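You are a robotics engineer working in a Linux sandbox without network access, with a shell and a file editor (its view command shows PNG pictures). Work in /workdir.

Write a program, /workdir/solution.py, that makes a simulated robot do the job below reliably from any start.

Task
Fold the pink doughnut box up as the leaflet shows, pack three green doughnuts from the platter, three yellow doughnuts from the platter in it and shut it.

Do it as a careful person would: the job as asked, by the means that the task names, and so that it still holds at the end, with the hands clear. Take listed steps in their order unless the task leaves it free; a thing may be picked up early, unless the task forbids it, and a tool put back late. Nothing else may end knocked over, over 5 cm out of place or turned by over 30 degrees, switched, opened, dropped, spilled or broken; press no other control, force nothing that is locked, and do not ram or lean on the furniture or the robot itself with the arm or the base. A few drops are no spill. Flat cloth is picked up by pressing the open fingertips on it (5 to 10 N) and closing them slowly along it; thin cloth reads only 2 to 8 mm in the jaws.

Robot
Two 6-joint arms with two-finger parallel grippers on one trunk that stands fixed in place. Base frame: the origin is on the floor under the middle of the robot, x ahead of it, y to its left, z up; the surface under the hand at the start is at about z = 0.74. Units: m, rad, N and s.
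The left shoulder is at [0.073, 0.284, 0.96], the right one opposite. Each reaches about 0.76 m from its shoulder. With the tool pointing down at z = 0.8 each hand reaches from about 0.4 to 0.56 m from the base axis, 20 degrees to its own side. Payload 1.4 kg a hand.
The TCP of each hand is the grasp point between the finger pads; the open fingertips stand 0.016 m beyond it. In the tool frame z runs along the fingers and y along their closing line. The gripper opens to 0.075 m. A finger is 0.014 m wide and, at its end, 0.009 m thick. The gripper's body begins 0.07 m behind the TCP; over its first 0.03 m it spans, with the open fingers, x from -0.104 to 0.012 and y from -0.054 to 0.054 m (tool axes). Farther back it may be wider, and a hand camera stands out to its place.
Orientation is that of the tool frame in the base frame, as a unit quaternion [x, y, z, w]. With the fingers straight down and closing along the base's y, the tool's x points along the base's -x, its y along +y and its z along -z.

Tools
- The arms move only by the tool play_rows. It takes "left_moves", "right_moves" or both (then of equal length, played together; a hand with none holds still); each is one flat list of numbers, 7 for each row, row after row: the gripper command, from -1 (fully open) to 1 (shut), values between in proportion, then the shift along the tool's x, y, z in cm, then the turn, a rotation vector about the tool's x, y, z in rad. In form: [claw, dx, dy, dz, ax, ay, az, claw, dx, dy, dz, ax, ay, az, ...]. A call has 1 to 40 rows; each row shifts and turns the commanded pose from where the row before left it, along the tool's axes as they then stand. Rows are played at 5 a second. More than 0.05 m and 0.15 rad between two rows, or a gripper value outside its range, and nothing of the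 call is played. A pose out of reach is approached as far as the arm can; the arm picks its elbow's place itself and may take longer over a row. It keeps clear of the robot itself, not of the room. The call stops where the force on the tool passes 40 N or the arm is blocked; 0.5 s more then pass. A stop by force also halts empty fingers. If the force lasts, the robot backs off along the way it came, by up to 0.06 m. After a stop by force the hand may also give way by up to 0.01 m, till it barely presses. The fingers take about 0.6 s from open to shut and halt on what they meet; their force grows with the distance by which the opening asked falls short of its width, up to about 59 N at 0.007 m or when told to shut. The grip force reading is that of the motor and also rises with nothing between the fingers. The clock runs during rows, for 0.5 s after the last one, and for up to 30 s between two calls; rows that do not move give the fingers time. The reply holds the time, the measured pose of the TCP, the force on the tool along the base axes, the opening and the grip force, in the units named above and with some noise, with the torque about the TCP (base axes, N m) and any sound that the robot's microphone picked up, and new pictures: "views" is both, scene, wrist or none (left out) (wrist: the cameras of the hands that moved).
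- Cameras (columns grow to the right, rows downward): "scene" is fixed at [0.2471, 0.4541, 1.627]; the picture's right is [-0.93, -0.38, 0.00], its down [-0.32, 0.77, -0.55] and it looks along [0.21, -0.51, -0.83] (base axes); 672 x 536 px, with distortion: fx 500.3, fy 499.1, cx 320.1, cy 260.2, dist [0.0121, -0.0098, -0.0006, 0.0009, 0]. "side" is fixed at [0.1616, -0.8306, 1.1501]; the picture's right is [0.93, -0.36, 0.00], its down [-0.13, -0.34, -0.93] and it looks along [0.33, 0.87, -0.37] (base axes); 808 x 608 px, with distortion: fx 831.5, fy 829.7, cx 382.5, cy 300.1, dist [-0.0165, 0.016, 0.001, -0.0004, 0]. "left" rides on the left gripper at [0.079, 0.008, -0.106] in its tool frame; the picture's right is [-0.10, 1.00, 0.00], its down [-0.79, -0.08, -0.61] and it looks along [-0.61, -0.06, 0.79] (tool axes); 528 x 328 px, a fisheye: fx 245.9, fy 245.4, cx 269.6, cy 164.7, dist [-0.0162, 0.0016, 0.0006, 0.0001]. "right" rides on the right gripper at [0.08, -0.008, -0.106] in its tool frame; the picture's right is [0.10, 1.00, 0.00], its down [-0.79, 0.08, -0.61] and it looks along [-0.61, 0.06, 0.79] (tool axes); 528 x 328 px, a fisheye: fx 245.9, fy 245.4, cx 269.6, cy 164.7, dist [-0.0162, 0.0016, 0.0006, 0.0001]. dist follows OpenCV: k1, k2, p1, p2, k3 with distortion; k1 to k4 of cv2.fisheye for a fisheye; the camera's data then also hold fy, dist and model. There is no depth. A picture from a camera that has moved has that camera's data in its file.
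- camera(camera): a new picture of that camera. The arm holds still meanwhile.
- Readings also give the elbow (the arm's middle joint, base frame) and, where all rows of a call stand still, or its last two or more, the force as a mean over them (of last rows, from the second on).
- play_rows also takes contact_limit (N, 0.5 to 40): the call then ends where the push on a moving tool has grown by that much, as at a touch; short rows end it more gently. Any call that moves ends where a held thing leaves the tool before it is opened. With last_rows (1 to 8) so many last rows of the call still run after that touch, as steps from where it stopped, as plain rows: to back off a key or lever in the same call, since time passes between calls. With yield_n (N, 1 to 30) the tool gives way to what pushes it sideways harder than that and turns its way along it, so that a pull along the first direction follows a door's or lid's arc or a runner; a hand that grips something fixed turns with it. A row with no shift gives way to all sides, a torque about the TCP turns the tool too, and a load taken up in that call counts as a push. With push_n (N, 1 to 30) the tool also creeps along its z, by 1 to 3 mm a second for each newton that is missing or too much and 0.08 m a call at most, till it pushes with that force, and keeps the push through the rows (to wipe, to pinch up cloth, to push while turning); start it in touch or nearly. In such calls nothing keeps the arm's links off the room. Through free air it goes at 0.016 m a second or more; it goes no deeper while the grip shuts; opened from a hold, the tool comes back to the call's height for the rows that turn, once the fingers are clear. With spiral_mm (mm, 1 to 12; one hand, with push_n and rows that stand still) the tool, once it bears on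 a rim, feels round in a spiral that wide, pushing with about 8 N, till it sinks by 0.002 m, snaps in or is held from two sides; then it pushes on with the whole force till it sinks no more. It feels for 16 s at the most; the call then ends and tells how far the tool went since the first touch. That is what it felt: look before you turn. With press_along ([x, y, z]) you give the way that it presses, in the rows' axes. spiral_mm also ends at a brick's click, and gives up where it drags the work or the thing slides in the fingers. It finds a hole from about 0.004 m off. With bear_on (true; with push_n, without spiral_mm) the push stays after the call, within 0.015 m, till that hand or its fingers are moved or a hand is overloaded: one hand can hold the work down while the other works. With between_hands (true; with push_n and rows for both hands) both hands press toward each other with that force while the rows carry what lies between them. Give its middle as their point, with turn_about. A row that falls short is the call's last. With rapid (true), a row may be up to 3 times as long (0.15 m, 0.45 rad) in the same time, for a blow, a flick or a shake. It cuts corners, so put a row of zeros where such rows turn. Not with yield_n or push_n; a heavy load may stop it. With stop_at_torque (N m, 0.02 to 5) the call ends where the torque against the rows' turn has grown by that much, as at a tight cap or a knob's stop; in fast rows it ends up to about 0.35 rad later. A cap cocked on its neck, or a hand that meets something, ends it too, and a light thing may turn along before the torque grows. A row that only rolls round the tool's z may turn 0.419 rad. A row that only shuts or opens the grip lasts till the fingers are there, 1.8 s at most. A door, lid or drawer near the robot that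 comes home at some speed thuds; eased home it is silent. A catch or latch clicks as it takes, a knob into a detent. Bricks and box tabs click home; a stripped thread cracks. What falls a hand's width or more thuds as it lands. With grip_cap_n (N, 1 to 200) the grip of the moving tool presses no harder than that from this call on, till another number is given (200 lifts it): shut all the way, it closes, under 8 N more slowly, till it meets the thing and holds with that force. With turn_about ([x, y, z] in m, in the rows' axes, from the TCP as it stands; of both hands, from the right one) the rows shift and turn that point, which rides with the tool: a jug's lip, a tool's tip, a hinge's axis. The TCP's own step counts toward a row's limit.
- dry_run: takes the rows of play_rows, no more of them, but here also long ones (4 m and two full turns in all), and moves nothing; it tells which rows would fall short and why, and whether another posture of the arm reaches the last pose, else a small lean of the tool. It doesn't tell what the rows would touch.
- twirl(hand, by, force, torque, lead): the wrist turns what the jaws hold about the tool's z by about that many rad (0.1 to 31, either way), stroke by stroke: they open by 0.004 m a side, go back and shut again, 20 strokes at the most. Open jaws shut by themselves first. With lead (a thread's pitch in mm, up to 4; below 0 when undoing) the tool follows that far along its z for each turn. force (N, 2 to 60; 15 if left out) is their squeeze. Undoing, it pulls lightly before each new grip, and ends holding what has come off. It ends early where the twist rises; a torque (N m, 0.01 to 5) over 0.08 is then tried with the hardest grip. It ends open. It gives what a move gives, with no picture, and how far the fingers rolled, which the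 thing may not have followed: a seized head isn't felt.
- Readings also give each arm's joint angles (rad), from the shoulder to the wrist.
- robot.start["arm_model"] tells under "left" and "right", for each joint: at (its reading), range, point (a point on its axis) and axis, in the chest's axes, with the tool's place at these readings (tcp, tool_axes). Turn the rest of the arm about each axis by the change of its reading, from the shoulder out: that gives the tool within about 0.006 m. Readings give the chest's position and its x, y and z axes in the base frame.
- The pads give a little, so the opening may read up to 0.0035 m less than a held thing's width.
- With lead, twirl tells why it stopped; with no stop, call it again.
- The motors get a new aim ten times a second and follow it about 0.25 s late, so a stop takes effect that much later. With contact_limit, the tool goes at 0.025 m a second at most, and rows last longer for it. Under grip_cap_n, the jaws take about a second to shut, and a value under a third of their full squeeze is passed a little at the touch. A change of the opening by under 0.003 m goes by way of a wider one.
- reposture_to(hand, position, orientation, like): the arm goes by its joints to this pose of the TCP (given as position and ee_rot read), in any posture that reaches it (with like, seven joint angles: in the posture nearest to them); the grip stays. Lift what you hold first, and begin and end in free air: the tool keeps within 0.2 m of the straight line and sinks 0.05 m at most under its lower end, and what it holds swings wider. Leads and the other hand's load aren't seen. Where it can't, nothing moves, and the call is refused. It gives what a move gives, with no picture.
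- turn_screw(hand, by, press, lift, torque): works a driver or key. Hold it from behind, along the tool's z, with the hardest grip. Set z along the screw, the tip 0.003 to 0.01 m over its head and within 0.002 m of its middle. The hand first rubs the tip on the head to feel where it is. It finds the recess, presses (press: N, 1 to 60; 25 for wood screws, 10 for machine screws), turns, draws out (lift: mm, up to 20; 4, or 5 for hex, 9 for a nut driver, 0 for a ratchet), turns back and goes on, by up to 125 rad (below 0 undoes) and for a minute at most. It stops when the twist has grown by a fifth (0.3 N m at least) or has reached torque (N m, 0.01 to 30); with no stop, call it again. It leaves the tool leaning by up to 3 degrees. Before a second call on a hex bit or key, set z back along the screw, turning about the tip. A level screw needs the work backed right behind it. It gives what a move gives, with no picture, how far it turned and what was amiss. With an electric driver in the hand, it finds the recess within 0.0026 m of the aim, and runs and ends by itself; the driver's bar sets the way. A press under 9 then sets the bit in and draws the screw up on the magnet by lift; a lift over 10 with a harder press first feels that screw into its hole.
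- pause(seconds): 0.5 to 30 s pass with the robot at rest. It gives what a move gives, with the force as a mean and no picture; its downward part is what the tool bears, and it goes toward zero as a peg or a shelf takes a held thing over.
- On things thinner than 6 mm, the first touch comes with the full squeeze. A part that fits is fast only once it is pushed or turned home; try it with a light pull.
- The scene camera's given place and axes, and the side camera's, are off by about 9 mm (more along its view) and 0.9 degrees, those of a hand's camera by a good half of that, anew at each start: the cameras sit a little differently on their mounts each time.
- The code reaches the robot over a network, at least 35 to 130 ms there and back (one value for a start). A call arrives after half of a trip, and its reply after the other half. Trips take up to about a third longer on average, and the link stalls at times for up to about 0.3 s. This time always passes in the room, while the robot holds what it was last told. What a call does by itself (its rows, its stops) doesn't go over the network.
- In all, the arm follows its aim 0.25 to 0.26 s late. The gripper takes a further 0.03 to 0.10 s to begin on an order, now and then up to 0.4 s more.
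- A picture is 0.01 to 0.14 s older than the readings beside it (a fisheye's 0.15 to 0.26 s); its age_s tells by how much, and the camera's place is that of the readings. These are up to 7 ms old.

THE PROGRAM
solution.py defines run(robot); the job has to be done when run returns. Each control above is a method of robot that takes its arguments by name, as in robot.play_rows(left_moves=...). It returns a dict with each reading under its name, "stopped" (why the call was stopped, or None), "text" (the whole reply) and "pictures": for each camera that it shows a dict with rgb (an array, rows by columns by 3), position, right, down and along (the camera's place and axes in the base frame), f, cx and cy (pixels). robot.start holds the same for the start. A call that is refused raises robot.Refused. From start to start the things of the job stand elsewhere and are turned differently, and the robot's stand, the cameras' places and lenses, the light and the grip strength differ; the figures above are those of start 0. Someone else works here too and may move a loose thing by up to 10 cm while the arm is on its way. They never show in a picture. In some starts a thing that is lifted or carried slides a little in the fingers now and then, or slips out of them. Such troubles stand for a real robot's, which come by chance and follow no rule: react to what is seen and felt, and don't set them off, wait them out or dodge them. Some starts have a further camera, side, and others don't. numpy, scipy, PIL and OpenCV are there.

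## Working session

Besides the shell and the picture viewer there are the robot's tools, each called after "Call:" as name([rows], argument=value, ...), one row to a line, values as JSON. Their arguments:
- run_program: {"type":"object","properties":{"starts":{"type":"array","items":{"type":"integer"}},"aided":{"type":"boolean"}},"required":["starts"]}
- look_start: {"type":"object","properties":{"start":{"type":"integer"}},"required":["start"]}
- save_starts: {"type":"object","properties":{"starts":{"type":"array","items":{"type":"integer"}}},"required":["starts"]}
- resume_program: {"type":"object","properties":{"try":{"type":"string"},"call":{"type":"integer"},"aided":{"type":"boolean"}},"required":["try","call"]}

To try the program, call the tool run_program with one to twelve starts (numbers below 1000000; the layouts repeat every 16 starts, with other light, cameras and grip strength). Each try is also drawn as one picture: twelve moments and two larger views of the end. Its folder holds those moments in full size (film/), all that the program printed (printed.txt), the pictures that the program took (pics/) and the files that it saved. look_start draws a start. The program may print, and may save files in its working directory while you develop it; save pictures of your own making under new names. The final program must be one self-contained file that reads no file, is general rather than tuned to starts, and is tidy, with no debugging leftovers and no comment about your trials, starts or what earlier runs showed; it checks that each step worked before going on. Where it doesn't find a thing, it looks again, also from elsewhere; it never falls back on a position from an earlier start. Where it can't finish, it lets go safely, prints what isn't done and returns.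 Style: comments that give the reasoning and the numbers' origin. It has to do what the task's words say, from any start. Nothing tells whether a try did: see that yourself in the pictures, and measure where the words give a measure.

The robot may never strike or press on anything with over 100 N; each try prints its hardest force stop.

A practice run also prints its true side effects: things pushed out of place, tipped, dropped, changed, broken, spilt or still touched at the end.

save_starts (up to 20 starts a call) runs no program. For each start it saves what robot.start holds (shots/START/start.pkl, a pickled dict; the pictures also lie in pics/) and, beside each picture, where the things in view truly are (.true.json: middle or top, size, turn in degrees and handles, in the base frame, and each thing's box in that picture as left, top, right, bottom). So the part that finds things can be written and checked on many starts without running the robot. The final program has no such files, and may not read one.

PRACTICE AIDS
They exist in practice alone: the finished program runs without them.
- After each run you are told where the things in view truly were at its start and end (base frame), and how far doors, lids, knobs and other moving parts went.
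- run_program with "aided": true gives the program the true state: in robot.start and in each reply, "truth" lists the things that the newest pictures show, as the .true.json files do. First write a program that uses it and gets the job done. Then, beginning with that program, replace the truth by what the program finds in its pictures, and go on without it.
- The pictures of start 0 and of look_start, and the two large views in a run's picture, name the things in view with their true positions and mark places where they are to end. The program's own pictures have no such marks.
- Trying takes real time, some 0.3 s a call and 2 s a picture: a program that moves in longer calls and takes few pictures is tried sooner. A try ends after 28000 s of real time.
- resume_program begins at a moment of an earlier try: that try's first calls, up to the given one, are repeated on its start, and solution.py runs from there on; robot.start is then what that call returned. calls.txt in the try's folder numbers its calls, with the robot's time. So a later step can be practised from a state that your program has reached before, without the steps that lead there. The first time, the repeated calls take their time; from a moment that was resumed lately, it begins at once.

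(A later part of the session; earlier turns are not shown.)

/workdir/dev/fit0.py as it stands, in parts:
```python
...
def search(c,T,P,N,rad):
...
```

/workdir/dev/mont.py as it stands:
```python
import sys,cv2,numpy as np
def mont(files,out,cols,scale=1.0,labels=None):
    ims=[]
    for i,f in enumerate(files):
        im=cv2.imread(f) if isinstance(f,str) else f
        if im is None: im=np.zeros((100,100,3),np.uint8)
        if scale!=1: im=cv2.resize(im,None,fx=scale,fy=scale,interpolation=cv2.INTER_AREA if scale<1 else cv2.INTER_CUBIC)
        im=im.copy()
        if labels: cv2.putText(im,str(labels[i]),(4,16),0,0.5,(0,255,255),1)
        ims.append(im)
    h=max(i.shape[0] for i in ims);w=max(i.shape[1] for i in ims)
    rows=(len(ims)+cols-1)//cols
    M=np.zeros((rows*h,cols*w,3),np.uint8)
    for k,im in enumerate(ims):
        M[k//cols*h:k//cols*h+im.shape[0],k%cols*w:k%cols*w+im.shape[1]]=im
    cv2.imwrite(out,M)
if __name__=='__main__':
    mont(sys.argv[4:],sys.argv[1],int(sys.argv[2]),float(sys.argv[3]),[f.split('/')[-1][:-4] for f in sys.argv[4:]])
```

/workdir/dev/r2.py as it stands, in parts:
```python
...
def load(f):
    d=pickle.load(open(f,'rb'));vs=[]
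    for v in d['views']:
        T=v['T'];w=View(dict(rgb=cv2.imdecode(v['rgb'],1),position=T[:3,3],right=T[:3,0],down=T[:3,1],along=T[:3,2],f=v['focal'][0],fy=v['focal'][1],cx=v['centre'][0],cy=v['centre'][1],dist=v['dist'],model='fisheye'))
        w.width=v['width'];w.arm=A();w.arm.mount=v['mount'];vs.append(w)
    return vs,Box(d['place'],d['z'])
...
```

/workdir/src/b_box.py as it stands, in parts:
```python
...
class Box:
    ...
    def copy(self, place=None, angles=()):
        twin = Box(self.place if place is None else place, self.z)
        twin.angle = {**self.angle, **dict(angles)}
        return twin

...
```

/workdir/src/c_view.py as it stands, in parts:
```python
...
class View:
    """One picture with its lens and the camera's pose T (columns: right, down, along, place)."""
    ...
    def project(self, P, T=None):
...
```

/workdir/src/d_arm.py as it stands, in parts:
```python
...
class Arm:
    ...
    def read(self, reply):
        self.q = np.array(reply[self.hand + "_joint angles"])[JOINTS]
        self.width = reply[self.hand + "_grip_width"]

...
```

```bash
cd /workdir; cat src/d_arm.py; sed -n '/DONE 6/,$p' runs/090_start168/log.txt | cut -c1-250
```

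```text
# ----------------------------------------------------------------------------- the arms

JOINTS = [0, 1, 3, 4, 5, 6]  # the third reading is a dummy
# N m per rad of lag, and the lag (rad) that dry friction leaves, both measured by pressing on the table.
STIFFNESS = np.array([80.0, 80, 80, 10, 10, 10])
FRICTION = np.array([0.004, 0.013, 0.011, 0.008, 0.007, 0.006])
OPEN = 0.075
# What calibration may find, as typical value and spread: 6 zero offsets of the joints (rad),
# their give under load (rad per N m), and shift and turn of the camera on its mount.
TYPICAL = np.r_[np.zeros(6), 0, 0.0015, 0.0005, 0.005, 0.005, 0, np.zeros(6)]
SPREAD = np.r_[[0.04] * 6, 1e-5, 0.0006, 0.0006, 0.003, 0.003, 1e-5, [0.004] * 3, [0.006] * 3]


def hand_points(width):
    """Points of the fingers and the camera in the tool's frame, as measured on pictures of the other hand.
    A finger's outer flank flares by 22 degrees; its edge on the camera's side is straight, the other runs out in a fin."""
    points = [(x, y, -0.09) for x in (0.06, 0.1) for y in (-0.025, 0.025)]
    for s in np.arange(0, 0.072, 0.004):
        thick, fin = np.clip(0.002 + 0.4 * s, 0.009, 0.026), -np.interp(s, (0, 0.046, 0.071), (0.007, 0.04, 0.1))
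        section = ((0.007, 0), (0.007, thick), (-0.007, thick), (fin, 0.009), (fin, 0), (fin / 2, 0))
        points += [(x, side * (width / 2 + y), 0.016 - s) for x, y in section for side in (-1, 1)]
    return np.array(points)


class Step:
    """A pose for the tool, with the opening to ask for and a force (N) to exert at a point, in the world's axes."""

    def __init__(self, T, width=None, force=(0, 0, 0), point=None):
        self.T, self.width = T, width
        force = np.asarray(force, float)
        lever = np.zeros(3) if point is None else point - T[:3, 3]
        self.wrench = np.r_[force, np.cross(lever, force)]

    def moved(self, M):
        step = Step(M @ self.T, self.width)
        step.wrench = (self.wrench.reshape(2, 3) @ M[:3, :3].T).ravel()
        return step


class Arm:
    def __init__(self, hand, start):
        self.hand = hand
        model, chest = start["arm_model"][hand], np.array(start["chest position"])
        self.zero, self.range = np.array(model["at"])[JOINTS], np.array(model["range"])[JOINTS]
        self.points, self.axes = np.array(model["point"])[JOINTS] + chest, unit(np.array(model["axis"])[JOINTS])
        U, _, V = np.linalg.svd(np.array(model["tool_axes"]).T)
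        self.home = pose(np.array(model["tcp"]) + chest, U @ V)
        self.mount = inv(self.home) @ View(start["pictures"][hand]).T
        self.fitted = TYPICAL.copy()
        self.asked, self.adrift = OPEN, False
        self.read(start)
        self.restart()

    def read(self, reply):
        self.q = np.array(reply[self.hand + "_joint angles"])[JOINTS]
        self.width = reply[self.hand + "_grip_width"]

    def restart(self):
        """After a stop the robot commands the pose that the arm has."""
        self.aim, self.command = self.q.copy(), self.q.copy()
        self.lead, self.wrench = np.zeros(6), np.zeros(6)

    def chain(self, q):
        """Tool pose, and a point and the axis of each joint, as the motors reckon them."""
        T, points, axes = np.eye(4), np.empty((6, 3)), np.empty((6, 3))
        for i in range(6):
            points[i], axes[i] = T[:3, :3] @ self.points[i] + T[:3, 3], T[:3, :3] @ self.axes[i]
            T = T @ turn_about(self.points[i], self.axes[i], q[i] - self.zero[i])
        return T @ self.home, points, axes

    def torques(self, q, wrench):
        T, points, axes = self.chain(q)
        return np.cross(axes, T[:3, 3] - points) @ wrench[:3] + axes @ wrench[3:]

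    def weight(self, q):
        """Gravity's torque on the joints, from rough masses of the links (kg)."""
        T, P, A = self.chain(q)
        centres = np.array([(P[1] + P[2]) / 2, (P[2] + P[3]) / 2, (P[3] + P[4]) / 2, P[5], P[5] + 0.05 * T[:3, 2]])
        masses = np.triu(np.ones((6, 5)), -1) * [1.2, 1.0, 0.45, 0.4, 0.7]
        moments = masses @ centres - masses.sum(1)[:, None] * P
        return -9.81 * (moments[:, 1] * A[:, 0] - moments[:, 0] * A[:, 1])

    def error(self, q, wrench=np.zeros(6), fitted=None):
        """What the joints' true angles differ by from their readings."""
        fitted = self.fitted if fitted is None else fitted
        return fitted[:6] + fitted[6:12] * (self.weight(q) - self.torques(q, wrench))

    def pose(self, q=None):
        """Where the tool truly is now, or would be at the readings q."""
        q = self.q if q is None else q
        return self.chain(q + self.error(q, self.wrench))[0]

    def camera(self, q):
        return self.pose(q) @ self.mount @ nudge(self.fitted[12:])

    def solve(self, T, q=None, wrench=np.zeros(6)):
        """Readings at which the tool truly has the pose T, and the miss (m) left by the joints' limits."""
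        q = self.guess(T) if q is None else q
        low, high = self.range[:, 0] + 0.02, self.range[:, 1] - 0.02
        for i in range(25):
            if i < 3 or i % 4 == 0:
                error = self.error(q, wrench)
            now, points, axes = self.chain(q + error)
            miss = np.r_[T[:3, 3] - now[:3, 3], 0.2 * rotvec(T[:3, :3] @ now[:3, :3].T)]
            if np.linalg.norm(miss) < 5e-5:
                break
            J = np.r_[np.cross(axes, now[:3, 3] - points).T, 0.2 * axes.T]
            change = np.linalg.solve(J.T @ J + 1e-4 * np.eye(6), J.T @ miss)
            J[:, ((q <= low) & (change < 0)) | ((q >= high) & (change > 0))] = 0
            change = np.linalg.solve(J.T @ J + 1e-4 * np.eye(6), J.T @ miss)
            q = np.clip(q + change * min(1, 0.4 / (np.abs(change).max() + 1e-9)), low, high)
        return q, np.linalg.norm(miss)

    def margin(self, steps):
        """The least room (rad) that the joints have left along the steps; below 0 if a pose is out of reach."""
        q, least = None, 0.25
        for step in steps:
            q, miss = self.solve(step.T, q, step.wrench)
            command = q + self.torques(q, step.wrench) / STIFFNESS
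            room = min((command - self.range[:, 0]).min(), (self.range[:, 1] - command).min())
            least = min(least, room if miss < 0.0005 else -miss)
        return least

    def choose(self, options, plan):
        """The option whose steps, plan(option), suit the arm best (the first of equals), and its margin."""
        margins = [self.margin(plan(option)) for option in options]
        return options[int(np.argmax(margins))], max(margins)

    def guess(self, T):
        """An elbow-up posture that faces the pose, to start the solver from."""
        heading = np.arctan2(*(T[:3, 3] - 0.15 * T[:3, 2] - self.points[0])[1::-1])
        q = np.array([-heading, 0.7, 1.2, 1.1, np.pi / 2, 0.0])
        level = self.chain(q)[0]
        q[5] = np.clip(np.arctan2(level[:3, 1] @ T[:3, 0], level[:3, 0] @ T[:3, 0]) * (self.axes[5] @ self.home[:3, 2]),
                       *self.range[5])
        return q

    def row(self, q, wrench):
        """The row that leads the joints to q. They are springs with friction, so the command runs ahead."""
        self.lead = np.clip(self.lead + 3 * (q - self.aim), -FRICTION, FRICTION)
        command = q + self.lead + self.torques(q, wrench) / STIFFNESS
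        command = np.clip(command, self.range[:, 0] + 0.004, self.range[:, 1] - 0.004)
        rows, before = [], self.chain(self.command)[0]
        after = self.chain(command)[0]
        change = inv(before) @ after
        count = int(max(np.linalg.norm(change[:3, 3]) / 0.049, np.linalg.norm(rotvec(change[:3, :3])) / 0.148)) + 1
        for k in range(count):
            change = inv(blend(before, after, k / count)) @ blend(before, after, (k + 1) / count)
            rows.append([1 - 2 * self.asked / OPEN, *(100 * change[:3, 3]), *rotvec(change[:3, :3])])
        self.aim, self.command, self.wrench = q, command, wrench
        return rows

    def rows_to(self, q):
        """Rows for a move through free air, straight in the joints, so that none meets its limit."""
        begin, A, B = self.aim, self.chain(self.aim)[0], self.chain(q)[0]
        count = int(max(np.linalg.norm(A[:3, 3] - B[:3, 3]) / 0.035, np.linalg.norm(rotvec(A[:3, :3].T @ B[:3, :3])) / 0.12,
                        np.abs(q - begin).max() / 0.14)) + 1
        return [r for k in range(count) for r in self.row(begin + (q - begin) * (k + 1) / count, np.zeros(6))]

    def rows_along(self, steps, pace):
        """Rows through the steps in straight lines, `pace` metres a row."""
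        rows, A = [], self.pose(self.aim)
        for step in steps:
            before = self.wrench
            count = int(max(np.linalg.norm(step.T[:3, 3] - A[:3, 3]) / pace, np.linalg.norm(step.wrench - before) / 5,
                            np.linalg.norm(rotvec(A[:3, :3].T @ step.T[:3, :3])) / 0.12)) + 1
            # The opening changes in one go, since a change under 3 mm would loosen the jaws on the way.
            if step.width is not None:
                self.asked = float(np.clip(step.width, 0, OPEN))
            for k in range(1, count + 1):
                wrench = before + (step.wrench - before) * k / count
                rows += self.row(self.solve(blend(A, step.T, k / count), self.aim, wrench)[0], wrench)
            A = step.T
        return rows

    def holds_card(self):
        """Shut on the card, the jaws read 2 to 3 mm; shut on nothing, 0.1."""
        return 0.0008 < self.width < 0.007

    def holds_doughnut(self):
        return self.asked == 0 and self.width > 0.04

    def tips(self):
        return apply(self.pose(), (0, 0, 0.015))
DONE 6 crease_lid call 185 t760 cpu168
  185 carry  at[370,192,3]
    look 197 0.74 bw17/14
  193 lift_back  at[371,198,-3] bw=14
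    look 201 0.63 bw45/40
  197 raise_back  at[371,198,11] bw=40
DONE 7 fold_back call 202 t847 cpu184
    nuts 204 6 in true
    nuts 213 6 in y[65,36] true y[58,32,14]
  202 pack_one  at[370,200,0] fbe=85
    nuts 215 6 in y[65,36] true y[58,32,14]
    nuts 224 6 in y[-59,41] y[65,36] true y[59,31,14] y[-55,32,14]
  213 pack_one  at[376,205,8] bw=37
    gap 224 right 18 ['pack_one']
    nuts 226 6 in y[-59,41] y[65,36] true y[59,31,14] y[-55,32,14]
    nuts 235 6 in g[69,-24] y[66,32] y[-50,33] true g[61,-25,14] y[58,31,14] y[-57,31,14]
  224 pack_one  at[368,209,-36]
    nuts 236 6 in g[69,-24] y[66,32] y[-50,33] true g[61,-25,14] y[58,31,14] y[-57,31,14]
    look 241 0.46 off[-8,37,19]
  TXT 242 heard: thud
    look 242 0.72 off[-27,180,-12] nw74/85
    nuts 244 9 in g[69,-24] y[66,32] y[-50,33] true g[61,-24,14] y[58,32,14] y[-57,32,14]
  235 pack_one  at[306,487,130] lid=6
    look 246 0.28 off[-27,166,1] bw39/26 nw74/85
    look 247 0.10 off[-49,172,-41] bw39/26 nw74/85
    look 248 0.00 off[-27,180,-12] bw39/26 nw74/85
    look 249 0.26 off[7,-33,13] bw43/26 nw74/85
    look 250 0.14 off[-41,172,-60] bw39/26 nw74/85
  245 carry  Failed at[306,487,130] fbe=81 bw=26 lid=4 lf=72
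FAILED 8 packing the doughnuts Failed('the box could not be made out') 
```

```bash
cd /workdir; sed -n '234,251p' runs/090_start168/calls.txt; cat runs/090_start168/printed.txt | tail; cat > /tmp/v.py <<'E'
import sys,pickle,cv2,numpy as np,glob,re
sys.path.insert(0,'dev')
from mont import mont
np.set_printoptions(precision=3,suppress=True,linewidth=170)
run=sys.argv[1];a,b=int(sys.argv[2]),int(sys.argv[3])
fs=sorted([f for f in glob.glob(f'runs/{run}/*.pkl') if re.search(r'(look|nuts)(\d+)',f) and a<=int(re.search(r'(look|nuts)(\d+)',f).group(2))<=b],key=lambda f:f[-7:])
ims=[];ls=[]
for f in fs:
    d=pickle.load(open(f,'rb'));ims.append(cv2.imdecode(d['pic']['rgb'],1)[...,::-1]);ls.append(f.split('/')[-1][:-4])
    t=d['truth']
    if isinstance(t,dict): print(ls[-1],d['hand'],'w',d['width'],'prior',d['place'],'true',t.get('box'),'cam',d['T'][:3,3],[(c,p) for c,p,k in t.get('nuts',[])])
    else: print(ls[-1],'cam',d['T'][:3,3],[(c,p) for c,p,k in t])
mont(ims,'/tmp/m.png',3,1.0,ls)
E
python3 /tmp/v.py 090_start168 235 246
```

```text
234 962.8 s play_rows
235 965.4 s play_rows
236 973.4 s play_rows
237 975.0 s play_rows
238 976.6 s play_rows
239 983.4 s play_rows
240 984.8 s play_rows
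241 988.4 s play_rows
242 994.5 s play_rows
243 998.6 s play_rows
244 1000.5 s play_rows
245 1004.4 s play_rows
246 1009.2 s play_rows
247 1014.6 s play_rows
248 1020.7 s play_rows
249 1027.7 s play_rows
250 1034.0 s play_rows
FAILED 8 Failed('the box could not be made out')
nuts235 cam [0.377 0.079 0.89 ] [('g', array([0.444, 0.176, 0.754])), ('g', array([ 0.362, -0.141,  0.755])), ('y', array([0.444, 0.232, 0.754])), ('y', array([0.329, 0.238, 0.754])), ('y', array([ 0.342, -0.066,  0.755])), ('g', array([0.326, 0.023, 0.755]))]
nuts236 cam [ 0.216 -0.005  0.899] [('g', array([0.444, 0.176, 0.754])), ('g', array([ 0.362, -0.141,  0.755])), ('y', array([0.444, 0.232, 0.754])), ('y', array([0.329, 0.238, 0.754])), ('y', array([ 0.342, -0.066,  0.755])), ('g', array([0.326, 0.023, 0.755]))]
look241 right w 0.0567 prior [ 0.368  0.209 -0.036] true [0.341 0.308 0.14 ] cam [0.248 0.087 0.9  ] [('g', array([0.405, 0.293, 0.754])), ('g', array([0.309, 0.175, 0.824])), ('g', array([0.46 , 0.073, 0.766])), ('y', array([0.394, 0.348, 0.754])), ('y', array([0.28 , 0.332, 0.754])), ('y', array([0.414, 0.098, 0.78 ]))]
look242 right w 0.0 prior [ 0.368  0.209 -0.036] true [0.341 0.308 0.14 ] cam [0.268 0.037 0.963] [('g', array([0.405, 0.293, 0.754])), ('g', array([0.446, 0.077, 0.028])), ('g', array([0.449, 0.003, 0.764])), ('y', array([0.394, 0.348, 0.754])), ('y', array([0.28 , 0.332, 0.754])), ('y', array([0.401, 0.031, 0.764]))]
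nuts244 cam [0.268 0.036 0.964] [('g', array([0.405, 0.293, 0.754])), ('g', array([0.446, 0.077, 0.028])), ('g', array([0.449, 0.003, 0.764])), ('y', array([0.394, 0.348, 0.754])), ('y', array([0.28 , 0.332, 0.754])), ('y', array([0.401, 0.031, 0.764]))]
look246 left w 0.0398 prior [0.306 0.487 0.13 ] true [0.341 0.308 0.14 ] cam [0.421 0.422 0.946] [('g', array([0.405, 0.293, 0.754])), ('g', array([0.446, 0.077, 0.028])), ('g', array([0.449, 0.003, 0.764])), ('y', array([0.394, 0.348, 0.754])), ('y', array([0.28 , 0.332, 0.754])), ('y', array([0.401, 0.031, 0.764]))]
```

View /tmp/m.png

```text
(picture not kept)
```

```bash
cd /workdir; cat src/c_view.py
```

```text
# ----------------------------------------------------------------------------- pictures

class View:
    """One picture with its lens and the camera's pose T (columns: right, down, along, place)."""

    def __init__(self, picture):
        self.rgb = np.asarray(picture["rgb"])
        self.T = pose(picture["position"], np.array([picture[k] for k in ("right", "down", "along")]).T)
        self.focal = np.array([picture["f"], picture.get("fy", picture["f"])])
        self.centre = np.array([picture["cx"], picture["cy"]])
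        self.dist = np.array(picture.get("dist", [0] * 5), float)
        self.fisheye = picture.get("model") == "fisheye"
        smooth = cv2.GaussianBlur(self.rgb.astype(np.float32), (0, 0), 0.7)
        self.light = smooth.mean(2)
        # Red against green tells the card from the grey table whatever the brightness.
        self.pink = (smooth[..., 0] - smooth[..., 1]) / (smooth[..., 0] + smooth[..., 1] + 30)
        self.smooth = smooth
        self.dark = 0.33 * np.percentile(self.light, 80)  # fingers, arms and floor are darker than this

    def project(self, P, T=None):
        T = self.T if T is None else T
        x, y, z = np.moveaxis((P - T[:3, 3]) @ T[:3, :3], -1, 0)
        k = self.dist
        if self.fisheye:
            r = np.hypot(x, y) + 1e-12
            t = np.arctan2(r, z)
            scale = t * np.polyval([*k[3::-1], 1], t * t) / r
            u, v = x * scale, y * scale
        else:
            a, b = x / np.maximum(z, 1e-3), y / np.maximum(z, 1e-3)
            r2 = np.minimum(a * a + b * b, 1.5)
            scale = 1 + r2 * (k[0] + r2 * (k[1] + r2 * k[4]))
            u = a * scale + 2 * k[2] * a * b + k[3] * (r2 + 2 * a * a)
            v = b * scale + k[2] * (r2 + 2 * b * b) + 2 * k[3] * a * b
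        return np.stack([u, v], -1) * self.focal + self.centre

    def rays(self, uv, T=None):
        T = self.T if T is None else T
        p = (np.asarray(uv, float) - self.centre) / self.focal
        r = np.linalg.norm(p, axis=-1, keepdims=True) + 1e-12
        if self.fisheye:
            t = r
            for _ in range(3):
                t = r / np.polyval([*self.dist[3::-1], 1], t * t)
            d = np.concatenate([p / r * np.sin(t), np.cos(t)], -1)
        else:
            d = np.concatenate([p / (1 + r * r * (self.dist[0] + r * r * self.dist[1])), np.ones_like(r)], -1)
        return unit(d) @ T[:3, :3].T

    @staticmethod
    def sample(image, uv, outside=0.0):
        return map_coordinates(image, [uv[..., 1], uv[..., 0]], order=1, cval=outside)

    def fingertips(self, expected):
        """Pixel of each dark finger's end near where it is expected, or NaN where the ground is too dark."""
        found = np.full((2, 2), np.nan)
        grey = self.rgb.astype(np.float32).mean(2)
        for i, (u, v) in enumerate(expected.astype(int) - 18):
            patch = cv2.resize(grey[v:v + 48, u:u + 36], None, fx=4, fy=4, interpolation=cv2.INTER_CUBIC)
            dark, bright = np.percentile(patch, [3, 60])
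            if bright - dark < 35:
                continue
            _, labels, stats, _ = cv2.connectedComponentsWithStats((patch < (dark + bright) / 2).astype(np.uint8))
            rows, cols = np.nonzero(labels == 1 + stats[1:, cv2.CC_STAT_AREA].argmax())
            if rows.min() > 2:
                found[i] = u + (cols[rows < rows.min() + 4].mean() + 0.5) / 4 - 0.5, v + rows.min() / 4 - 0.5
        return found


def card_mask(view):
    """+1 where the picture shows pink card, -1 where it shows something else, 0 where it is too dark to tell."""
    r, g, b = np.moveaxis(view.smooth, -1, 0)
    lit = view.light > view.dark
    grey = np.median(view.pink[lit & (view.pink < np.percentile(view.pink[lit], 50))])
    # Icing and dough are reddish too, but lack blue.
    card = (view.pink > grey + 0.07) & (b > 0.72 * g)
    return np.where(lit, np.where(card, 1.0, -1.0), 0.0).astype(np.float32)


def search_box(view, box, yaws):
    """Place of the box as it is folded, by sliding its silhouette over the picture as thrown on the table,
    and how well that matches (0..1)."""
    cell, half = 0.005, 100
    xs, ys = np.arange(-0.3, 1.15, cell), np.arange(-0.65, 1.1, cell)
    ground = np.stack([*np.meshgrid(xs, ys, indexing="ij"), np.full((len(xs), len(ys)), box.z)], -1)
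    seen = view.sample(card_mask(view), view.project(ground)).astype(np.float32)
    eye, trial, best = view.T[:3, 3], box.copy(), (-1.0, None)
    for yaw in yaws:
        trial.place[2] = yaw
        shape, frames = np.zeros((2 * half + 1,) * 2, np.uint8), trial.frames()
        for name, p in PANELS.items():
            rays = apply(frames[name], p.outline) - eye
            thrown = eye + rays * (eye[2] - box.z) / np.maximum(-rays[:, 2:], 0.02)
            cv2.fillPoly(shape, [np.round((thrown[:, :2] - box.place[:2])[:, ::-1] / cell + half).astype(int)], 1)
        rim = cv2.dilate(shape, np.ones((9, 9), np.uint8)) - shape
        score = cv2.matchTemplate(seen, shape / np.float32(2 * shape.sum()) - rim / np.float32(2 * rim.sum()), cv2.TM_CCORR)
        i, j = np.unravel_index(score.argmax(), score.shape)
        if score[i, j] > best[0]:
            best = (float(score[i, j]), np.array([xs[i + half], ys[j + half], yaw]))
    return best[1], best[0]


class Outline:
    """The stretches of the box's edges where a camera should see the pink end, and where it does.
    It ends against the background, and on both sides of a cut edge, which shows the pale inside of the card."""

    def __init__(self, view, T, box, reach):
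        frames, eye = box.frames(), T[:3, 3]
        names = np.concatenate([[name] * len(p.points) for name, p in PANELS.items()])
        local, cut = np.concatenate([p.points for p in PANELS.values()]), np.concatenate(list(CUT.values()))
        world = box.edge_points()
        outward = np.concatenate([p.point_normals @ frames[name][:3, :3].T for name, p in PANELS.items()])
        upward = np.concatenate([np.tile(frames[name][:3, 2], (len(p.points), 1)) for name, p in PANELS.items()])
        face = np.sign(((eye - world) * upward).sum(1))[:, None]  # the one that is turned to the camera
        rim = face * upward * 0.4 * CARD
        near, far = view.project(world + rim, T), view.project(world - rim, T)
        tangent = unit(view.project(world + rim + 0.001 * np.cross(upward, outward), T) - near)
        normal = np.c_[tangent[:, 1], -tangent[:, 0]]
        facing = ((eye - world) * outward).sum(1) > 0
        away = view.project(world + rim + 0.001 * outward - facing[:, None] * rim, T) - near
        normal *= np.sign((away * normal).sum(1))[:, None]
        probe = world - rim + 0.001 * outward - eye
        pale = cut & facing & (((far - near) * normal).sum(1) > 2)
        pale &= first_hit(frames, eye, unit(probe)) > np.linalg.norm(probe, axis=1) - 0.001

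        def card(uv):
            return np.isfinite(first_hit(frames, eye, view.rays(uv, T)))

        # The foot of a panel seen edge-on would be mistaken for its top.
        distinct = cut | (np.linalg.norm(near[:, None] - near[pale], axis=-1).min(1, initial=99) > reach + 7)
        keep = np.r_[distinct & card(near - 4 * normal) & (pale | ~card(near + 4 * normal)), pale & card(far + 4 * normal)]
        uv, normal, tangent = np.r_[near, far], np.r_[normal, -normal], np.r_[tangent, tangent]
        keep &= (uv > 4).all(1) & (uv < np.array(view.rgb.shape[1::-1]) - 5).all(1)
        uv, normal, tangent = uv[keep], normal[keep], tangent[keep]
        local, names = np.r_[local + face * UP * 0.4 * CARD, local - face * UP * 0.4 * CARD][keep], np.r_[names, names][keep]

        steps = np.arange(-reach - 3, reach + 3.01, 0.5)
        lines = uv[:, None] + normal[:, None] * steps[None, :, None] + np.multiply.outer([-2, 0, 2], tangent)[:, :, None]
        pink, light = view.sample(view.pink, lines, np.nan).mean(0), view.sample(view.light, lines).mean(0)
        drop = np.nan_to_num(pink[:, :-6] - pink[:, 6:])
        drop[np.minimum(light[:, :-6], light[:, 6:]) < view.dark] = 0
        k, i = np.clip(drop.argmax(1), 1, drop.shape[1] - 2), np.arange(len(uv))
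        a, b, c = drop[i, k - 1], drop[i, k], drop[i, k + 1]
        offset = steps[k + 3] + 0.5 * np.clip(0.5 * (a - c) / np.minimum(a - 2 * b + c, -1e-6), -1, 1)
        found = (b > 0.035) & (light[i, np.minimum(k + 9, len(steps) - 1)] > view.dark)
        self.expected = int((light[:, len(steps) // 2 - 6:len(steps) // 2 + 7].min(1) > view.dark).sum())
        self.view, self.normal = view, normal[found]
        self.uv = (uv + normal * offset[:, None])[found]
        self.local, self.names = local[found], names[found]
        self.groups = {name: self.names == name for name in set(self.names)}

    def misfit(self, T, frames):
        """Pixels by which each stretch of the model lies off the edge found."""
        world = np.empty_like(self.local)
        for name, members in self.groups.items():
            world[members] = apply(frames[name], self.local[members])
        return ((self.view.project(world, T) - self.uv) * self.normal).sum(1)


def locate_camera(view, box):
    """Camera pose that lays the box's outline on the picture, its covariance, and the share of the outline met."""
    T, frames = view.T, box.frames()
    for reach in (30, 20, 12, 8, 5, 3, 3):
        outline = Outline(view, T, box, reach)
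        if len(outline.uv) < 25:
            return T, None, 0.0
        for _ in range(3):
            r, J = jacobian(lambda x: outline.misfit(T @ nudge(x), frames), np.zeros(6))
            w = 1 / (1 + (r / (0.15 * reach)) ** 2)
            normal = J.T @ (J * w[:, None])
            T = T @ nudge(-np.linalg.solve(normal + np.diag([1e4] * 3 + [1e3] * 3) * reach / 3, J.T @ (w * r)))
    # Neighbouring edge points err together, hence a whole pixel of doubt for each.
    return T, np.linalg.inv(normal + 1e-3 * np.eye(6)), (np.abs(r) < 1).sum() / max(outline.expected, 1)


def track(view, box, free, drift, reaches):
    """Fit the box's place (doubt: `drift` metres) and the creases in `free` (name: doubt in degrees) to the picture.
    Returns the new box, the share of its outline that was met, and the doubt left in each free angle."""
    # A calibrated hand camera is good to about a millimetre and 0.2 degrees.
    spread = np.r_[drift, drift, 5 * drift, [0.001] * 3, [0.003] * 3, list(free.values())]
    x = np.zeros(len(spread))

    def state(x):
        change = x * spread
        trial = box.copy(box.place + change[:3], {name: box.angle[name] + d for name, d in zip(free, change[9:])})
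        return view.T @ nudge(change[3:9]), trial

    def misfit(x):
        T, trial = state(x)
        return outline.misfit(T, trial.frames())

    for reach in reaches:
        outline = Outline(view, *state(x), reach)
        if len(outline.uv) < 20:
            return box, 0.0, dict(free)
        for _ in range(2):
            r, J = jacobian(misfit, x, 1e-3)
            w = 1 / (1 + (r / (0.2 * reach)) ** 2) / (0.4 * reach) ** 2
            normal = J.T @ (J * w[:, None]) + np.eye(len(x))
            x = x - np.linalg.solve(normal, J.T @ (w * r) + x)
    doubt = np.sqrt(np.diag(np.linalg.inv(normal))) * spread
    share = (np.abs(misfit(x)) < 1.2).sum() / max(outline.expected, len(outline.uv), 40)
    return state(x)[1], share, dict(zip(free, doubt[9:]))


def gauge(view, box, name, low, high):
    """The angle of one crease at which most of the outline is met; of equals, the one nearest to the expected."""
    def score(angle):
        trial = box.copy(angles={name: angle})
        outline = Outline(view, view.T, trial, 4)
        met = (np.abs(outline.misfit(view.T, trial.frames())) < 3).sum()
        return met - 0.4 * outline.expected - 0.02 * abs(angle - box.angle[name])

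    return max(np.arange(low, high + 1, 2.5), key=score)


def follow(view, box, loose, ranges, drift):
    """Like track, for a box that may have been moved far. `ranges` gives the bounds of the angles that are unknown."""
    def fit(trial, reaches):
        # A wide search also meets wrong edges, so it may move the box but not bend it.
        trial = track(view, trial, {}, drift, reaches)[0]
        for name, bounds in ranges.items():
            trial = trial.copy(angles={name: gauge(view, trial, name, *bounds)})
        return track(view, trial, {**loose, **dict.fromkeys(ranges, 8)}, drift, (7, 5, 4, 3))

    found = max(fit(box, (6,)), fit(box, (20, 12, 7)), key=lambda found: found[1])
    if found[1] < 0.7:
        place, _ = search_box(view, box, box.place[2] + np.radians(np.arange(-48, 49, 4)))
        other = fit(box.copy(place), (12, 7))
        if other[1] > found[1] + 0.08:
            found = other
    return found


# ----------------------------------------------------------------------------- doughnuts
# They are 56 mm across and 23 mm high with a 14 mm hole, so their middle lies about 15 mm over the table,
# on the platter as in the box. The icing is seen some 5 mm above that.

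RING, TUBE, MIDDLE = 0.0165, 0.0115, 0.015


class Doughnut:
    def __init__(self, colour, place, match):
        self.colour, self.place, self.match = colour, place, match

    def clearance(self, P):
        d = P - self.place
        return np.hypot(np.hypot(d[..., 0], d[..., 1]) - RING, d[..., 2]) - TUBE


def find_doughnuts(view, z):
    """The rings of green or yellow icing that a hand camera looks down on, if their middles are at the height z."""
    cell, eye = 0.0015, view.T[:3, 3]
    reach = min(0.36, 1.5 * (eye[2] - z))  # farther out, the rings hide each other
    span = np.arange(-reach, reach, cell)
    ground = np.stack([*np.meshgrid(eye[0] + span, eye[1] + span, indexing="ij"), np.full((len(span),) * 2, z + 0.005)], -1)
    uv = view.project(ground).astype(np.float32)
    rgb = cv2.remap(view.smooth, uv[..., 0], uv[..., 1], cv2.INTER_LINEAR)
    lit = rgb.mean(2) > 0.8 * view.dark
    # Shares of red, green and blue, with the grey of the table as white.
    shares = view.smooth[view.light > view.dark][::7]
    shares = shares / shares.sum(1, keepdims=True)
    rgb = rgb / np.median(shares[np.ptp(shares, axis=1) < np.percentile(np.ptp(shares, axis=1), 20) + 0.03], axis=0)
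    r, g, b = np.moveaxis(rgb / (rgb.sum(2, keepdims=True) + 1e-6), -1, 0)
    radius = cell * np.hypot(*np.mgrid[-26:27, -26:27])
    ring, rim = (radius > 0.009) & (radius < 0.0265), (radius > 0.029) & (radius < 0.036)
    template = np.float32(ring / ring.sum() - 0.8 * rim / rim.sum())
    # A ring on blue or purple is a print on something else.
    printed = cv2.filter2D(np.float32((b > g + 0.1) & (b > r)), -1, np.float32(rim / rim.sum())) > 0.2
    found = []
    for colour, icing in (("green", (g - r > 0.045) & (g - b > 0.1)), ("yellow", (g - r < 0.03) & (g - b > 0.14))):
        score = cv2.filter2D(np.float32(icing & lit), -1, template) * ~printed
        while score.max() > 0.62:
            i, j = np.unravel_index(score.argmax(), score.shape)
            near = np.linalg.norm(ground - ground[i, j], axis=-1) < 0.04
            top = np.maximum(score - 0.9 * score[i, j], 0) * near
            found.append(Doughnut(colour, np.r_[np.tensordot(top, ground, 2)[:2] / top.sum(), z], float(score[i, j])))
            score[near] = 0
    return found
```

```bash
cd /workdir; cat src/e_room.py; cat dev/t1.py | head -30; cat > /tmp/v2.py <<'E'
import sys,pickle,cv2,numpy as np,glob,re,os
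sys.path.insert(0,'dev')
from mont import mont
src=''.join(open(f).read() for f in sorted(glob.glob('src/[a-y]_*.py')))
exec(src)
np.set_printoptions(precision=3,suppress=True,linewidth=170)
run=sys.argv[1]
st=pickle.load(open(f'runs/{run}/state0.pkl','rb'))
rim=st['room']['rim']
ims=[];ls=[]
for f in sorted(glob.glob(f'runs/{run}/nuts*.pkl')):
    n=int(f[-7:-4])
    if n not in map(int,sys.argv[2:]): continue
    d=pickle.load(open(f,'rb'));rgb=cv2.imdecode(d['pic']['rgb'],1)
    v=View(dict(d['pic'],rgb=rgb));v.T=d['T'];im=rgb[...,::-1].copy()
    for u in v.project(rim): cv2.circle(im,tuple(int(x) for x in u),1,(0,0,255),-1)
    ims.append(im);ls.append(str(n));print(n,[(c,p) for c,p,k in d['truth']])
mont(ims,'/tmp/m.png',3,1.0,ls)
E
ls runs/090_start168/nuts*; python3 /tmp/v2.py 090_start168 15 16 17 203 204 205 214 215 225 226 236
```

```text
# ----------------------------------------------------------------------------- the table

class Room:
    """The free part of the table: from its edge at x = front to the leaflet at x = back, left of the platter."""

    def __init__(self, views, box):
        cell = 0.004
        xs, ys = np.arange(0.1, 0.85, cell), np.arange(0.08, 0.62, cell)
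        ground = np.stack([*np.meshgrid(xs, ys, indexing="ij"), np.full((len(xs), len(ys)), box.z)], -1)
        seen, brink, marked = np.zeros((3, len(xs), len(ys)))
        for view in views:
            clear = np.zeros(view.light.shape, np.uint8)
            cv2.circle(clear, tuple(view.centre.astype(int).tolist()), int(view.focal[0]), 1, -1)
            hand = view.project(hand_points(view.width + 0.01)[4:], view.arm.mount)
            hand = np.r_[hand, hand + (0, len(clear)), hand - (0, 12)]
            cv2.fillConvexPoly(clear, cv2.convexHull(hand.astype(np.int32)), 0)
            uv = view.project(ground)
            valid = view.sample(cv2.erode(clear, np.ones((9, 9), np.uint8)).astype(float), uv) > 0.99
            # Print and rims are sharp; shadows and the table's grain are not.
            contrast = np.abs(view.light / (cv2.GaussianBlur(view.light, (0, 0), 3) + 1) - 1)
            seen += valid
            # At the table's edge the dark floor gives way to the top, at the same x in every picture.
            light = view.sample(view.light, uv)
            brink[1:-1] += valid[2:] & valid[:-2] & (light[2:] > 1.5 * light[:-2]) & (light[:-2] < 1.5 * view.dark)
            marked += valid * view.sample(cv2.blur(np.float32(contrast > 0.08), (5, 5)), uv)
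        bare = box.clearance(ground) > 0.012
        taken = (cv2.blur(marked * bare / np.maximum(seen, 1), (3, 9)) > 0.06) & (xs[:, None] > box.place[0] + 0.1)
        backs = [xs[column].min() for column in taken.T if column.any()]
        votes = brink.sum(1) * (xs < box.place[0] - 0.1)
        # The robot's stand has edges too, but nearer ones.
        self.front = float(xs[votes > 0.6 * votes.max()].max()) if votes.max() > 40 else None
        self.back = float(np.percentile(backs + [xs[-1]] * (len(ys) - len(backs)), 8))
        self.rim = None

    def add_platter(self, doughnuts):
        """The platter, 0.25 by 0.17 m, lies evenly round its two rows of three."""
        places = np.array([d.place for d in doughnuts])
        centre = places.mean(0)
        along = np.linalg.svd(places - centre)[2][0]
        outline = [(x, s * 0.082) for x in np.arange(-0.12, 0.121, 0.005) for s in (-1, 1)]
        outline += [(s * 0.122, y) for y in np.arange(-0.08, 0.081, 0.005) for s in (-1, 1)]
        self.rim = centre - 0.005 * UP + np.array(outline) @ np.array([along, np.cross(UP, along)])

    @property
    def platter_y(self):
        return self.rim[:, 1].max()
import sys,runpy,pickle,numpy as np
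S=runpy.run_path('/workdir/solution.py');G=S['run'].__globals__;globals().update({k:v for k,v in G.items() if not k.startswith('__')})
st=pickle.load(open('/workdir/shots/0/start.pkl','rb'));L=Arm('left',st);R=Arm('right',st)
def tray(x,y,yaw=0,**k): return Box((x,y,np.radians(yaw))).copy(angles={'near side':88,'far side':88,'near front ear':84,'far front ear':82,**{n.replace('_',' '):v for n,v in k.items()}})
runs/090_start168/nuts015.pkl
runs/090_start168/nuts204.pkl
runs/090_start168/nuts213.pkl
runs/090_start168/nuts215.pkl
runs/090_start168/nuts224.pkl
runs/090_start168/nuts226.pkl
runs/090_start168/nuts235.pkl
runs/090_start168/nuts236.pkl
runs/090_start168/nuts244.pkl
15 [('g', array([0.322, 0.01 , 0.755])), ('g', array([ 0.362, -0.141,  0.755])), ('g', array([ 0.417, -0.046,  0.755])), ('y', array([ 0.437, -0.121,  0.755])), ('y', array([0.397, 0.03 , 0.755])), ('y', array([ 0.342, -0.066,  0.755]))]
204 [('g', array([0.325, 0.024, 0.755])), ('g', array([ 0.362, -0.141,  0.755])), ('g', array([ 0.417, -0.046,  0.755])), ('y', array([ 0.437, -0.121,  0.755])), ('y', array([0.397, 0.03 , 0.755])), ('y', array([ 0.342, -0.066,  0.755]))]
215 [('g', array([0.325, 0.023, 0.755])), ('g', array([ 0.362, -0.141,  0.755])), ('g', array([ 0.417, -0.046,  0.755])), ('y', array([0.441, 0.235, 0.754])), ('y', array([0.397, 0.029, 0.755])), ('y', array([ 0.342, -0.066,  0.755]))]
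226 [('g', array([0.326, 0.023, 0.755])), ('g', array([ 0.362, -0.141,  0.755])), ('g', array([ 0.418, -0.046,  0.755])), ('y', array([0.437, 0.237, 0.754])), ('y', array([0.323, 0.242, 0.754])), ('y', array([ 0.342, -0.066,  0.755]))]
236 [('g', array([0.444, 0.176, 0.754])), ('g', array([ 0.362, -0.141,  0.755])), ('y', array([0.444, 0.232, 0.754])), ('y', array([0.329, 0.238, 0.754])), ('y', array([ 0.342, -0.066,  0.755])), ('g', array([0.326, 0.023, 0.755]))]
```

View /tmp/m.png

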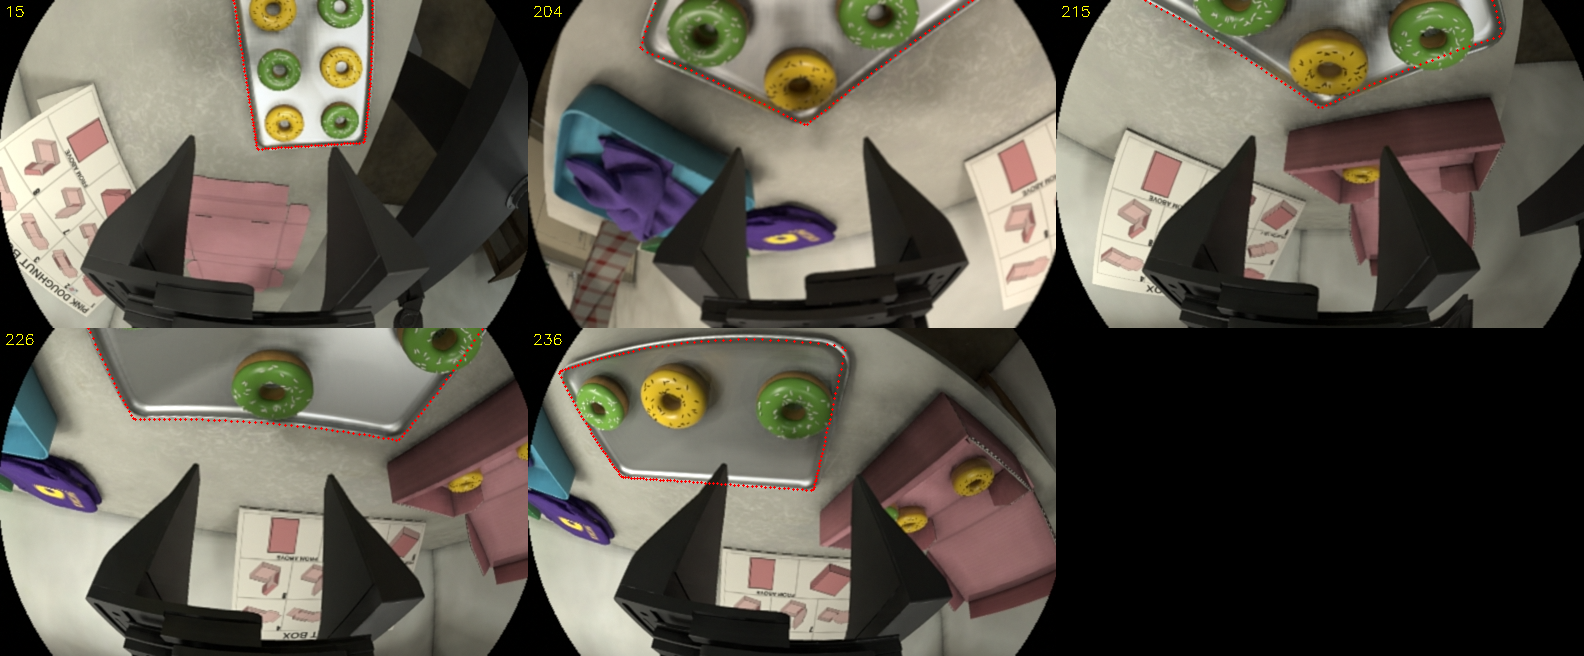

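```bash
cd /workdir; cat > /tmp/scan.py <<'E'
import sys,pickle,numpy as np,glob,re
np.set_printoptions(precision=3,suppress=True,linewidth=170)
for run in sorted(glob.glob('runs/08[5-9]_*')+glob.glob('runs/09*')):
    fs=sorted([f for f in glob.glob(f'{run}/*.pkl') if re.search(r'(look|nuts)(\d+)',f)],key=lambda f:f[-7:])
    known=[];out=[]
    for f in fs:
        d=pickle.load(open(f,'rb'));t=d['truth'];t=t.get('nuts',[]) if isinstance(t,dict) else t
        if not known:
            if len(t)==6: known=[(c,p) for c,p,k in t]
            continue
        for c,p,k in t:
            if p[1]<0.09 and p[2]<0.77:
                e=[np.linalg.norm(p-q) if c==cc else 9 for cc,q in known];i=int(np.argmin(e))
                if e[i]>0.008 and (p[1]<max(q[1] for _,q in known[:6])+0.03):
                    out.append(f'{f[-11:-4]}{c}{e[i]*1e3:.0f}');known.append((c,p))
    print(run[5:],*out)
E
python3 /tmp/scan.py
```

```text
085_start112
085_start114
085_start118
085_start120 look099g15 nuts245g47
085_start123
085_start125
085_start126
085_start127 nuts248y63
086_start128
086_start135 look264y30
086_start138
086_start142 nuts266y55
086_start143
086_start148
086_start152 look104g16
086_start153
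086_start156
086_start157
087_start160
087_start161 look202y8
087_start162
087_start163
087_start165
087_start166
087_start171
087_start175
087_start176
087_start191 nuts271y53
088_start171
089_start171
090_start164 nuts192g14
090_start167
090_start168 look095g14 look242g59 look242y10
090_start169
090_start170
090_start172 nuts208y30
090_start173 nuts239y47
090_start179
090_start187
090_start192
090_start203 nuts205y12
090_start208 nuts266g9 nuts266g11 nuts266y55 nuts266y10
```

```bash
cd /workdir; grep -h "gap " runs/090_*/log.txt | awk '{print $3,$4,$5}' | sort | uniq -c | sort -k3 -n | tail -40; grep -c Again runs/090_*/log.txt; grep -h "Again" runs/08[5-7]_*/log.txt runs/090*/log.txt | awk '{print $2}' | sort | uniq -c
```

```text
      1 left 12 ['pack_one']
      1 right 15 ['pack_one']
      1 left 18 ['pack_one']
      1 right 18 ['pack_one']
runs/090_start164/log.txt:0
runs/090_start167/log.txt:1
runs/090_start168/log.txt:0
runs/090_start169/log.txt:0
runs/090_start170/log.txt:0
runs/090_start172/log.txt:1
runs/090_start173/log.txt:0
runs/090_start179/log.txt:0
runs/090_start187/log.txt:0
runs/090_start192/log.txt:0
runs/090_start203/log.txt:0
runs/090_start208/log.txt:1
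     12 pack_one
      2 twist
```

```bash
cd /workdir; for s in "090_start208 256 278" "090_start173 226 250" "090_start172 196 220" "087_start191 255 282"; do set -- $s; echo == $1; awk -v a=$2 -v b=$3 '{n=($1=="nuts"||$1=="look"||$1=="TXT"||$1=="gap")?$2:$1} n+0>=a && n+0<=b' runs/$1/log.txt | cut -c1-130; python3 - $s <<'E'
import sys,pickle,numpy as np,glob,re
run=sys.argv[1];a,b=int(sys.argv[2]),int(sys.argv[3])
for f in sorted(glob.glob(f'runs/{run}/nuts*.pkl')):
    if a<=int(f[-7:-4])<=b:
        d=pickle.load(open(f,'rb'));print(f[-7:-4],' '.join(c+str((p*1e3).round().astype(int).tolist()).replace(' ','')+(f't{k}' if k>3 else '') for c,p,k in d['truth'] if p[1]<0.04))
E
done
```

```text
== 090_start208
    look 256 0.66 bw45/37 nbe73/85
    nuts 260 6 in y[-68,45] g[64,37] true g[67,30,14] y[-65,34,14]
    nuts 261 6 in y[-68,45] g[64,37] true g[67,30,14] y[-65,34,14]
    nuts 266 7 in y[-68,45] g[64,37] true g[67,30,14] y[-65,34,14]
  260 pack_one  at[415,97,9]
    nuts 267 7 in y[-68,45] g[64,37] true g[67,30,14] y[-65,34,14]
    nuts 276 7 in g[76,35] y[74,-24] y[-61,37] true g[67,31,14] y[-66,34,14] y[65,-26,14]
  266 pack_one  at[411,105,-15] bw=33
    nuts 277 6 in g[76,35] y[74,-24] y[-61,37] true g[67,31,14] y[-66,34,14] y[65,-26,14]
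  276 pack_one  Again at[411,105,-15]
    nuts 278 6 in g[76,35] y[74,-24] y[-61,37] true g[67,31,14] y[-66,34,14] y[65,-26,14]
  277 pack_one  at[421,97,3]
260 g[478,-349,755] g[426,-252,755] y[501,-274,755] y[404,-326,755]
261 g[478,-349,755] g[426,-252,755] y[501,-274,755] y[404,-326,755]
266 g[470,-352,755] g[416,-256,755] y[536,-319,755] y[395,-331,755]
267 g[470,-352,755] g[416,-256,755] y[536,-319,755] y[395,-331,755]
276 g[470,-352,755] g[416,-256,755] y[395,-331,755]
277 g[470,-352,755] g[416,-256,755] y[395,-331,755]
278 g[470,-352,755] g[416,-256,755] y[395,-331,755]
== 090_start173
    look 229 0.60
    nuts 233 6 in g[1,-35] g[59,33] g[-3,33] y[53,-29] y[-63,24] true g[60,33,14] g[-3,33,14] g[2,-35,14] y[-69,27,14] y[57,-28,14
    nuts 234 6 in g[1,-35] g[59,33] g[-3,33] y[53,-29] y[-63,24] true g[60,33,14] g[-3,33,14] g[2,-35,14] y[-69,27,14] y[57,-28,14
    nuts 239 6 in g[1,-35] g[59,33] g[-3,33] y[53,-29] y[-63,24] true g[60,33,14] g[-3,33,14] g[2,-35,14] y[-69,27,14] y[57,-28,14
  233 pack_one  at[383,147,-35]
    nuts 240 6 in g[1,-35] g[59,33] g[-3,33] y[53,-29] y[-63,24] true g[60,33,14] g[-3,33,14] g[2,-35,14] y[-69,27,14] y[57,-28,14
    nuts 249 6 in g[-1,31] g[63,33] g[5,-37] y[-56,-34] y[-74,31] y[53,-29] true g[60,34,14] g[-2,34,14] g[2,-34,14] y[-73,36,14] 
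  239 pack_one  at[384,145,-43]
  249 shut  at[381,138,-40]
233 y[279,-181,755]
234 y[279,-181,755]
239 y[353,-145,755]
240 y[353,-145,755]
249 
== 090_start172
    nuts 197 6 in y[64,43] true y[63,40,14]
    nuts 199 6 in y[64,43] true y[63,40,14]
  TXT 204 heard: thud
  TXT 204 stopped in row 19 (right hand): the held thing left the tool; the
    nuts 206 6 in g[-61,38] y[64,43] true g[-67,33,14] y[63,40,14]
  197 pack_one  at[372,145,10]
    nuts 208 6 in g[-61,38] y[64,43] true g[-67,33,14] y[63,40,14]
  206 pack_one  Again at[372,145,10]
    nuts 209 6 in g[-61,38] y[64,43] true g[-67,33,14] y[63,40,14]
    look 214 0.67 off[8,5,-18]
    nuts 218 6 in g[-67,25] y[63,-30] y[62,32] true g[-67,33,14] y[63,42,14] y[64,-20,14]
  208 pack_one  at[377,153,5]
    nuts 219 6 in y[61,-32] g[-67,25] y[62,32] true g[-67,33,14] y[63,42,14] y[64,-20,14]
  218 pack_one  at[377,153,5]
197 g[421,-54,755] g[448,-207,755] g[511,-117,755] y[435,-130,755] y[525,-193,755]
199 g[421,-54,755] g[448,-207,755] g[511,-117,755] y[435,-130,755] y[525,-193,755]
206 g[448,-207,755] y[435,-130,755] y[525,-193,755] g[421,-54,755]
208 g[448,-207,755] y[435,-130,755] y[505,-171,755] g[421,-54,755]
209 g[448,-207,755] y[435,-130,755] y[505,-171,755] g[421,-54,755]
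218 g[448,-207,755] y[435,-130,755] g[421,-54,755]
219 g[448,-207,755] y[435,-130,755] g[421,-54,755]
== 087_start191
    nuts 255 6 in g[-57,36] y[67,-26] y[73,35] true g[-61,33,14] y[66,33,14] y[61,-25,14]
    nuts 256 6 in g[-57,36] y[67,-26] y[73,35] true g[-61,33,14] y[66,33,14] y[61,-25,14]
    nuts 265 6 in g[-66,-25] y[66,38] g[-57,36] y[67,-26] true g[-61,34,14] g[-66,-29,14] y[66,33,14] y[61,-25,14]
  255 pack_one  at[405,121,27]
    nuts 266 6 in g[-66,-25] y[66,38] g[-57,36] y[67,-26] true g[-61,34,14] g[-66,-29,14] y[66,33,14] y[61,-25,14]
    nuts 271 6 in g[-66,-25] y[66,38] g[-57,36] y[67,-26] true g[-61,34,14] g[-66,-29,14] y[66,33,14] y[61,-25,14]
  265 pack_one  at[405,121,27]
    nuts 272 6 in g[-66,-25] y[66,38] g[-57,36] y[67,-26] true g[-61,34,14] g[-66,-29,14] y[66,33,14] y[61,-25,14]
    nuts 281 6 in y[5,38] y[58,-22] y[64,38] g[-66,-25] g[-57,36] true g[-61,33,14] g[-66,-30,14] y[66,32,14] y[61,-26,14] y[6,33,
  271 pack_one  at[407,120,26]
    nuts 282 6 in y[5,38] y[58,-22] y[64,38] g[-66,-25] g[-57,36] true g[-61,33,14] g[-66,-30,14] y[66,32,14] y[61,-26,14] y[6,33,
  281 pack_one  at[405,120,31]
255 g[452,-144,755] g[408,-294,755] y[430,-219,755]
256 g[452,-144,755] g[408,-294,755] y[430,-219,755]
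265 g[408,-294,755] y[431,-220,755]
266 g[408,-294,755] y[431,-220,755]
271 g[405,-298,755] y[499,-211,755]
272 g[405,-298,755] y[499,-211,755]
281 g[405,-298,755]
282 g[405,-298,755]
```

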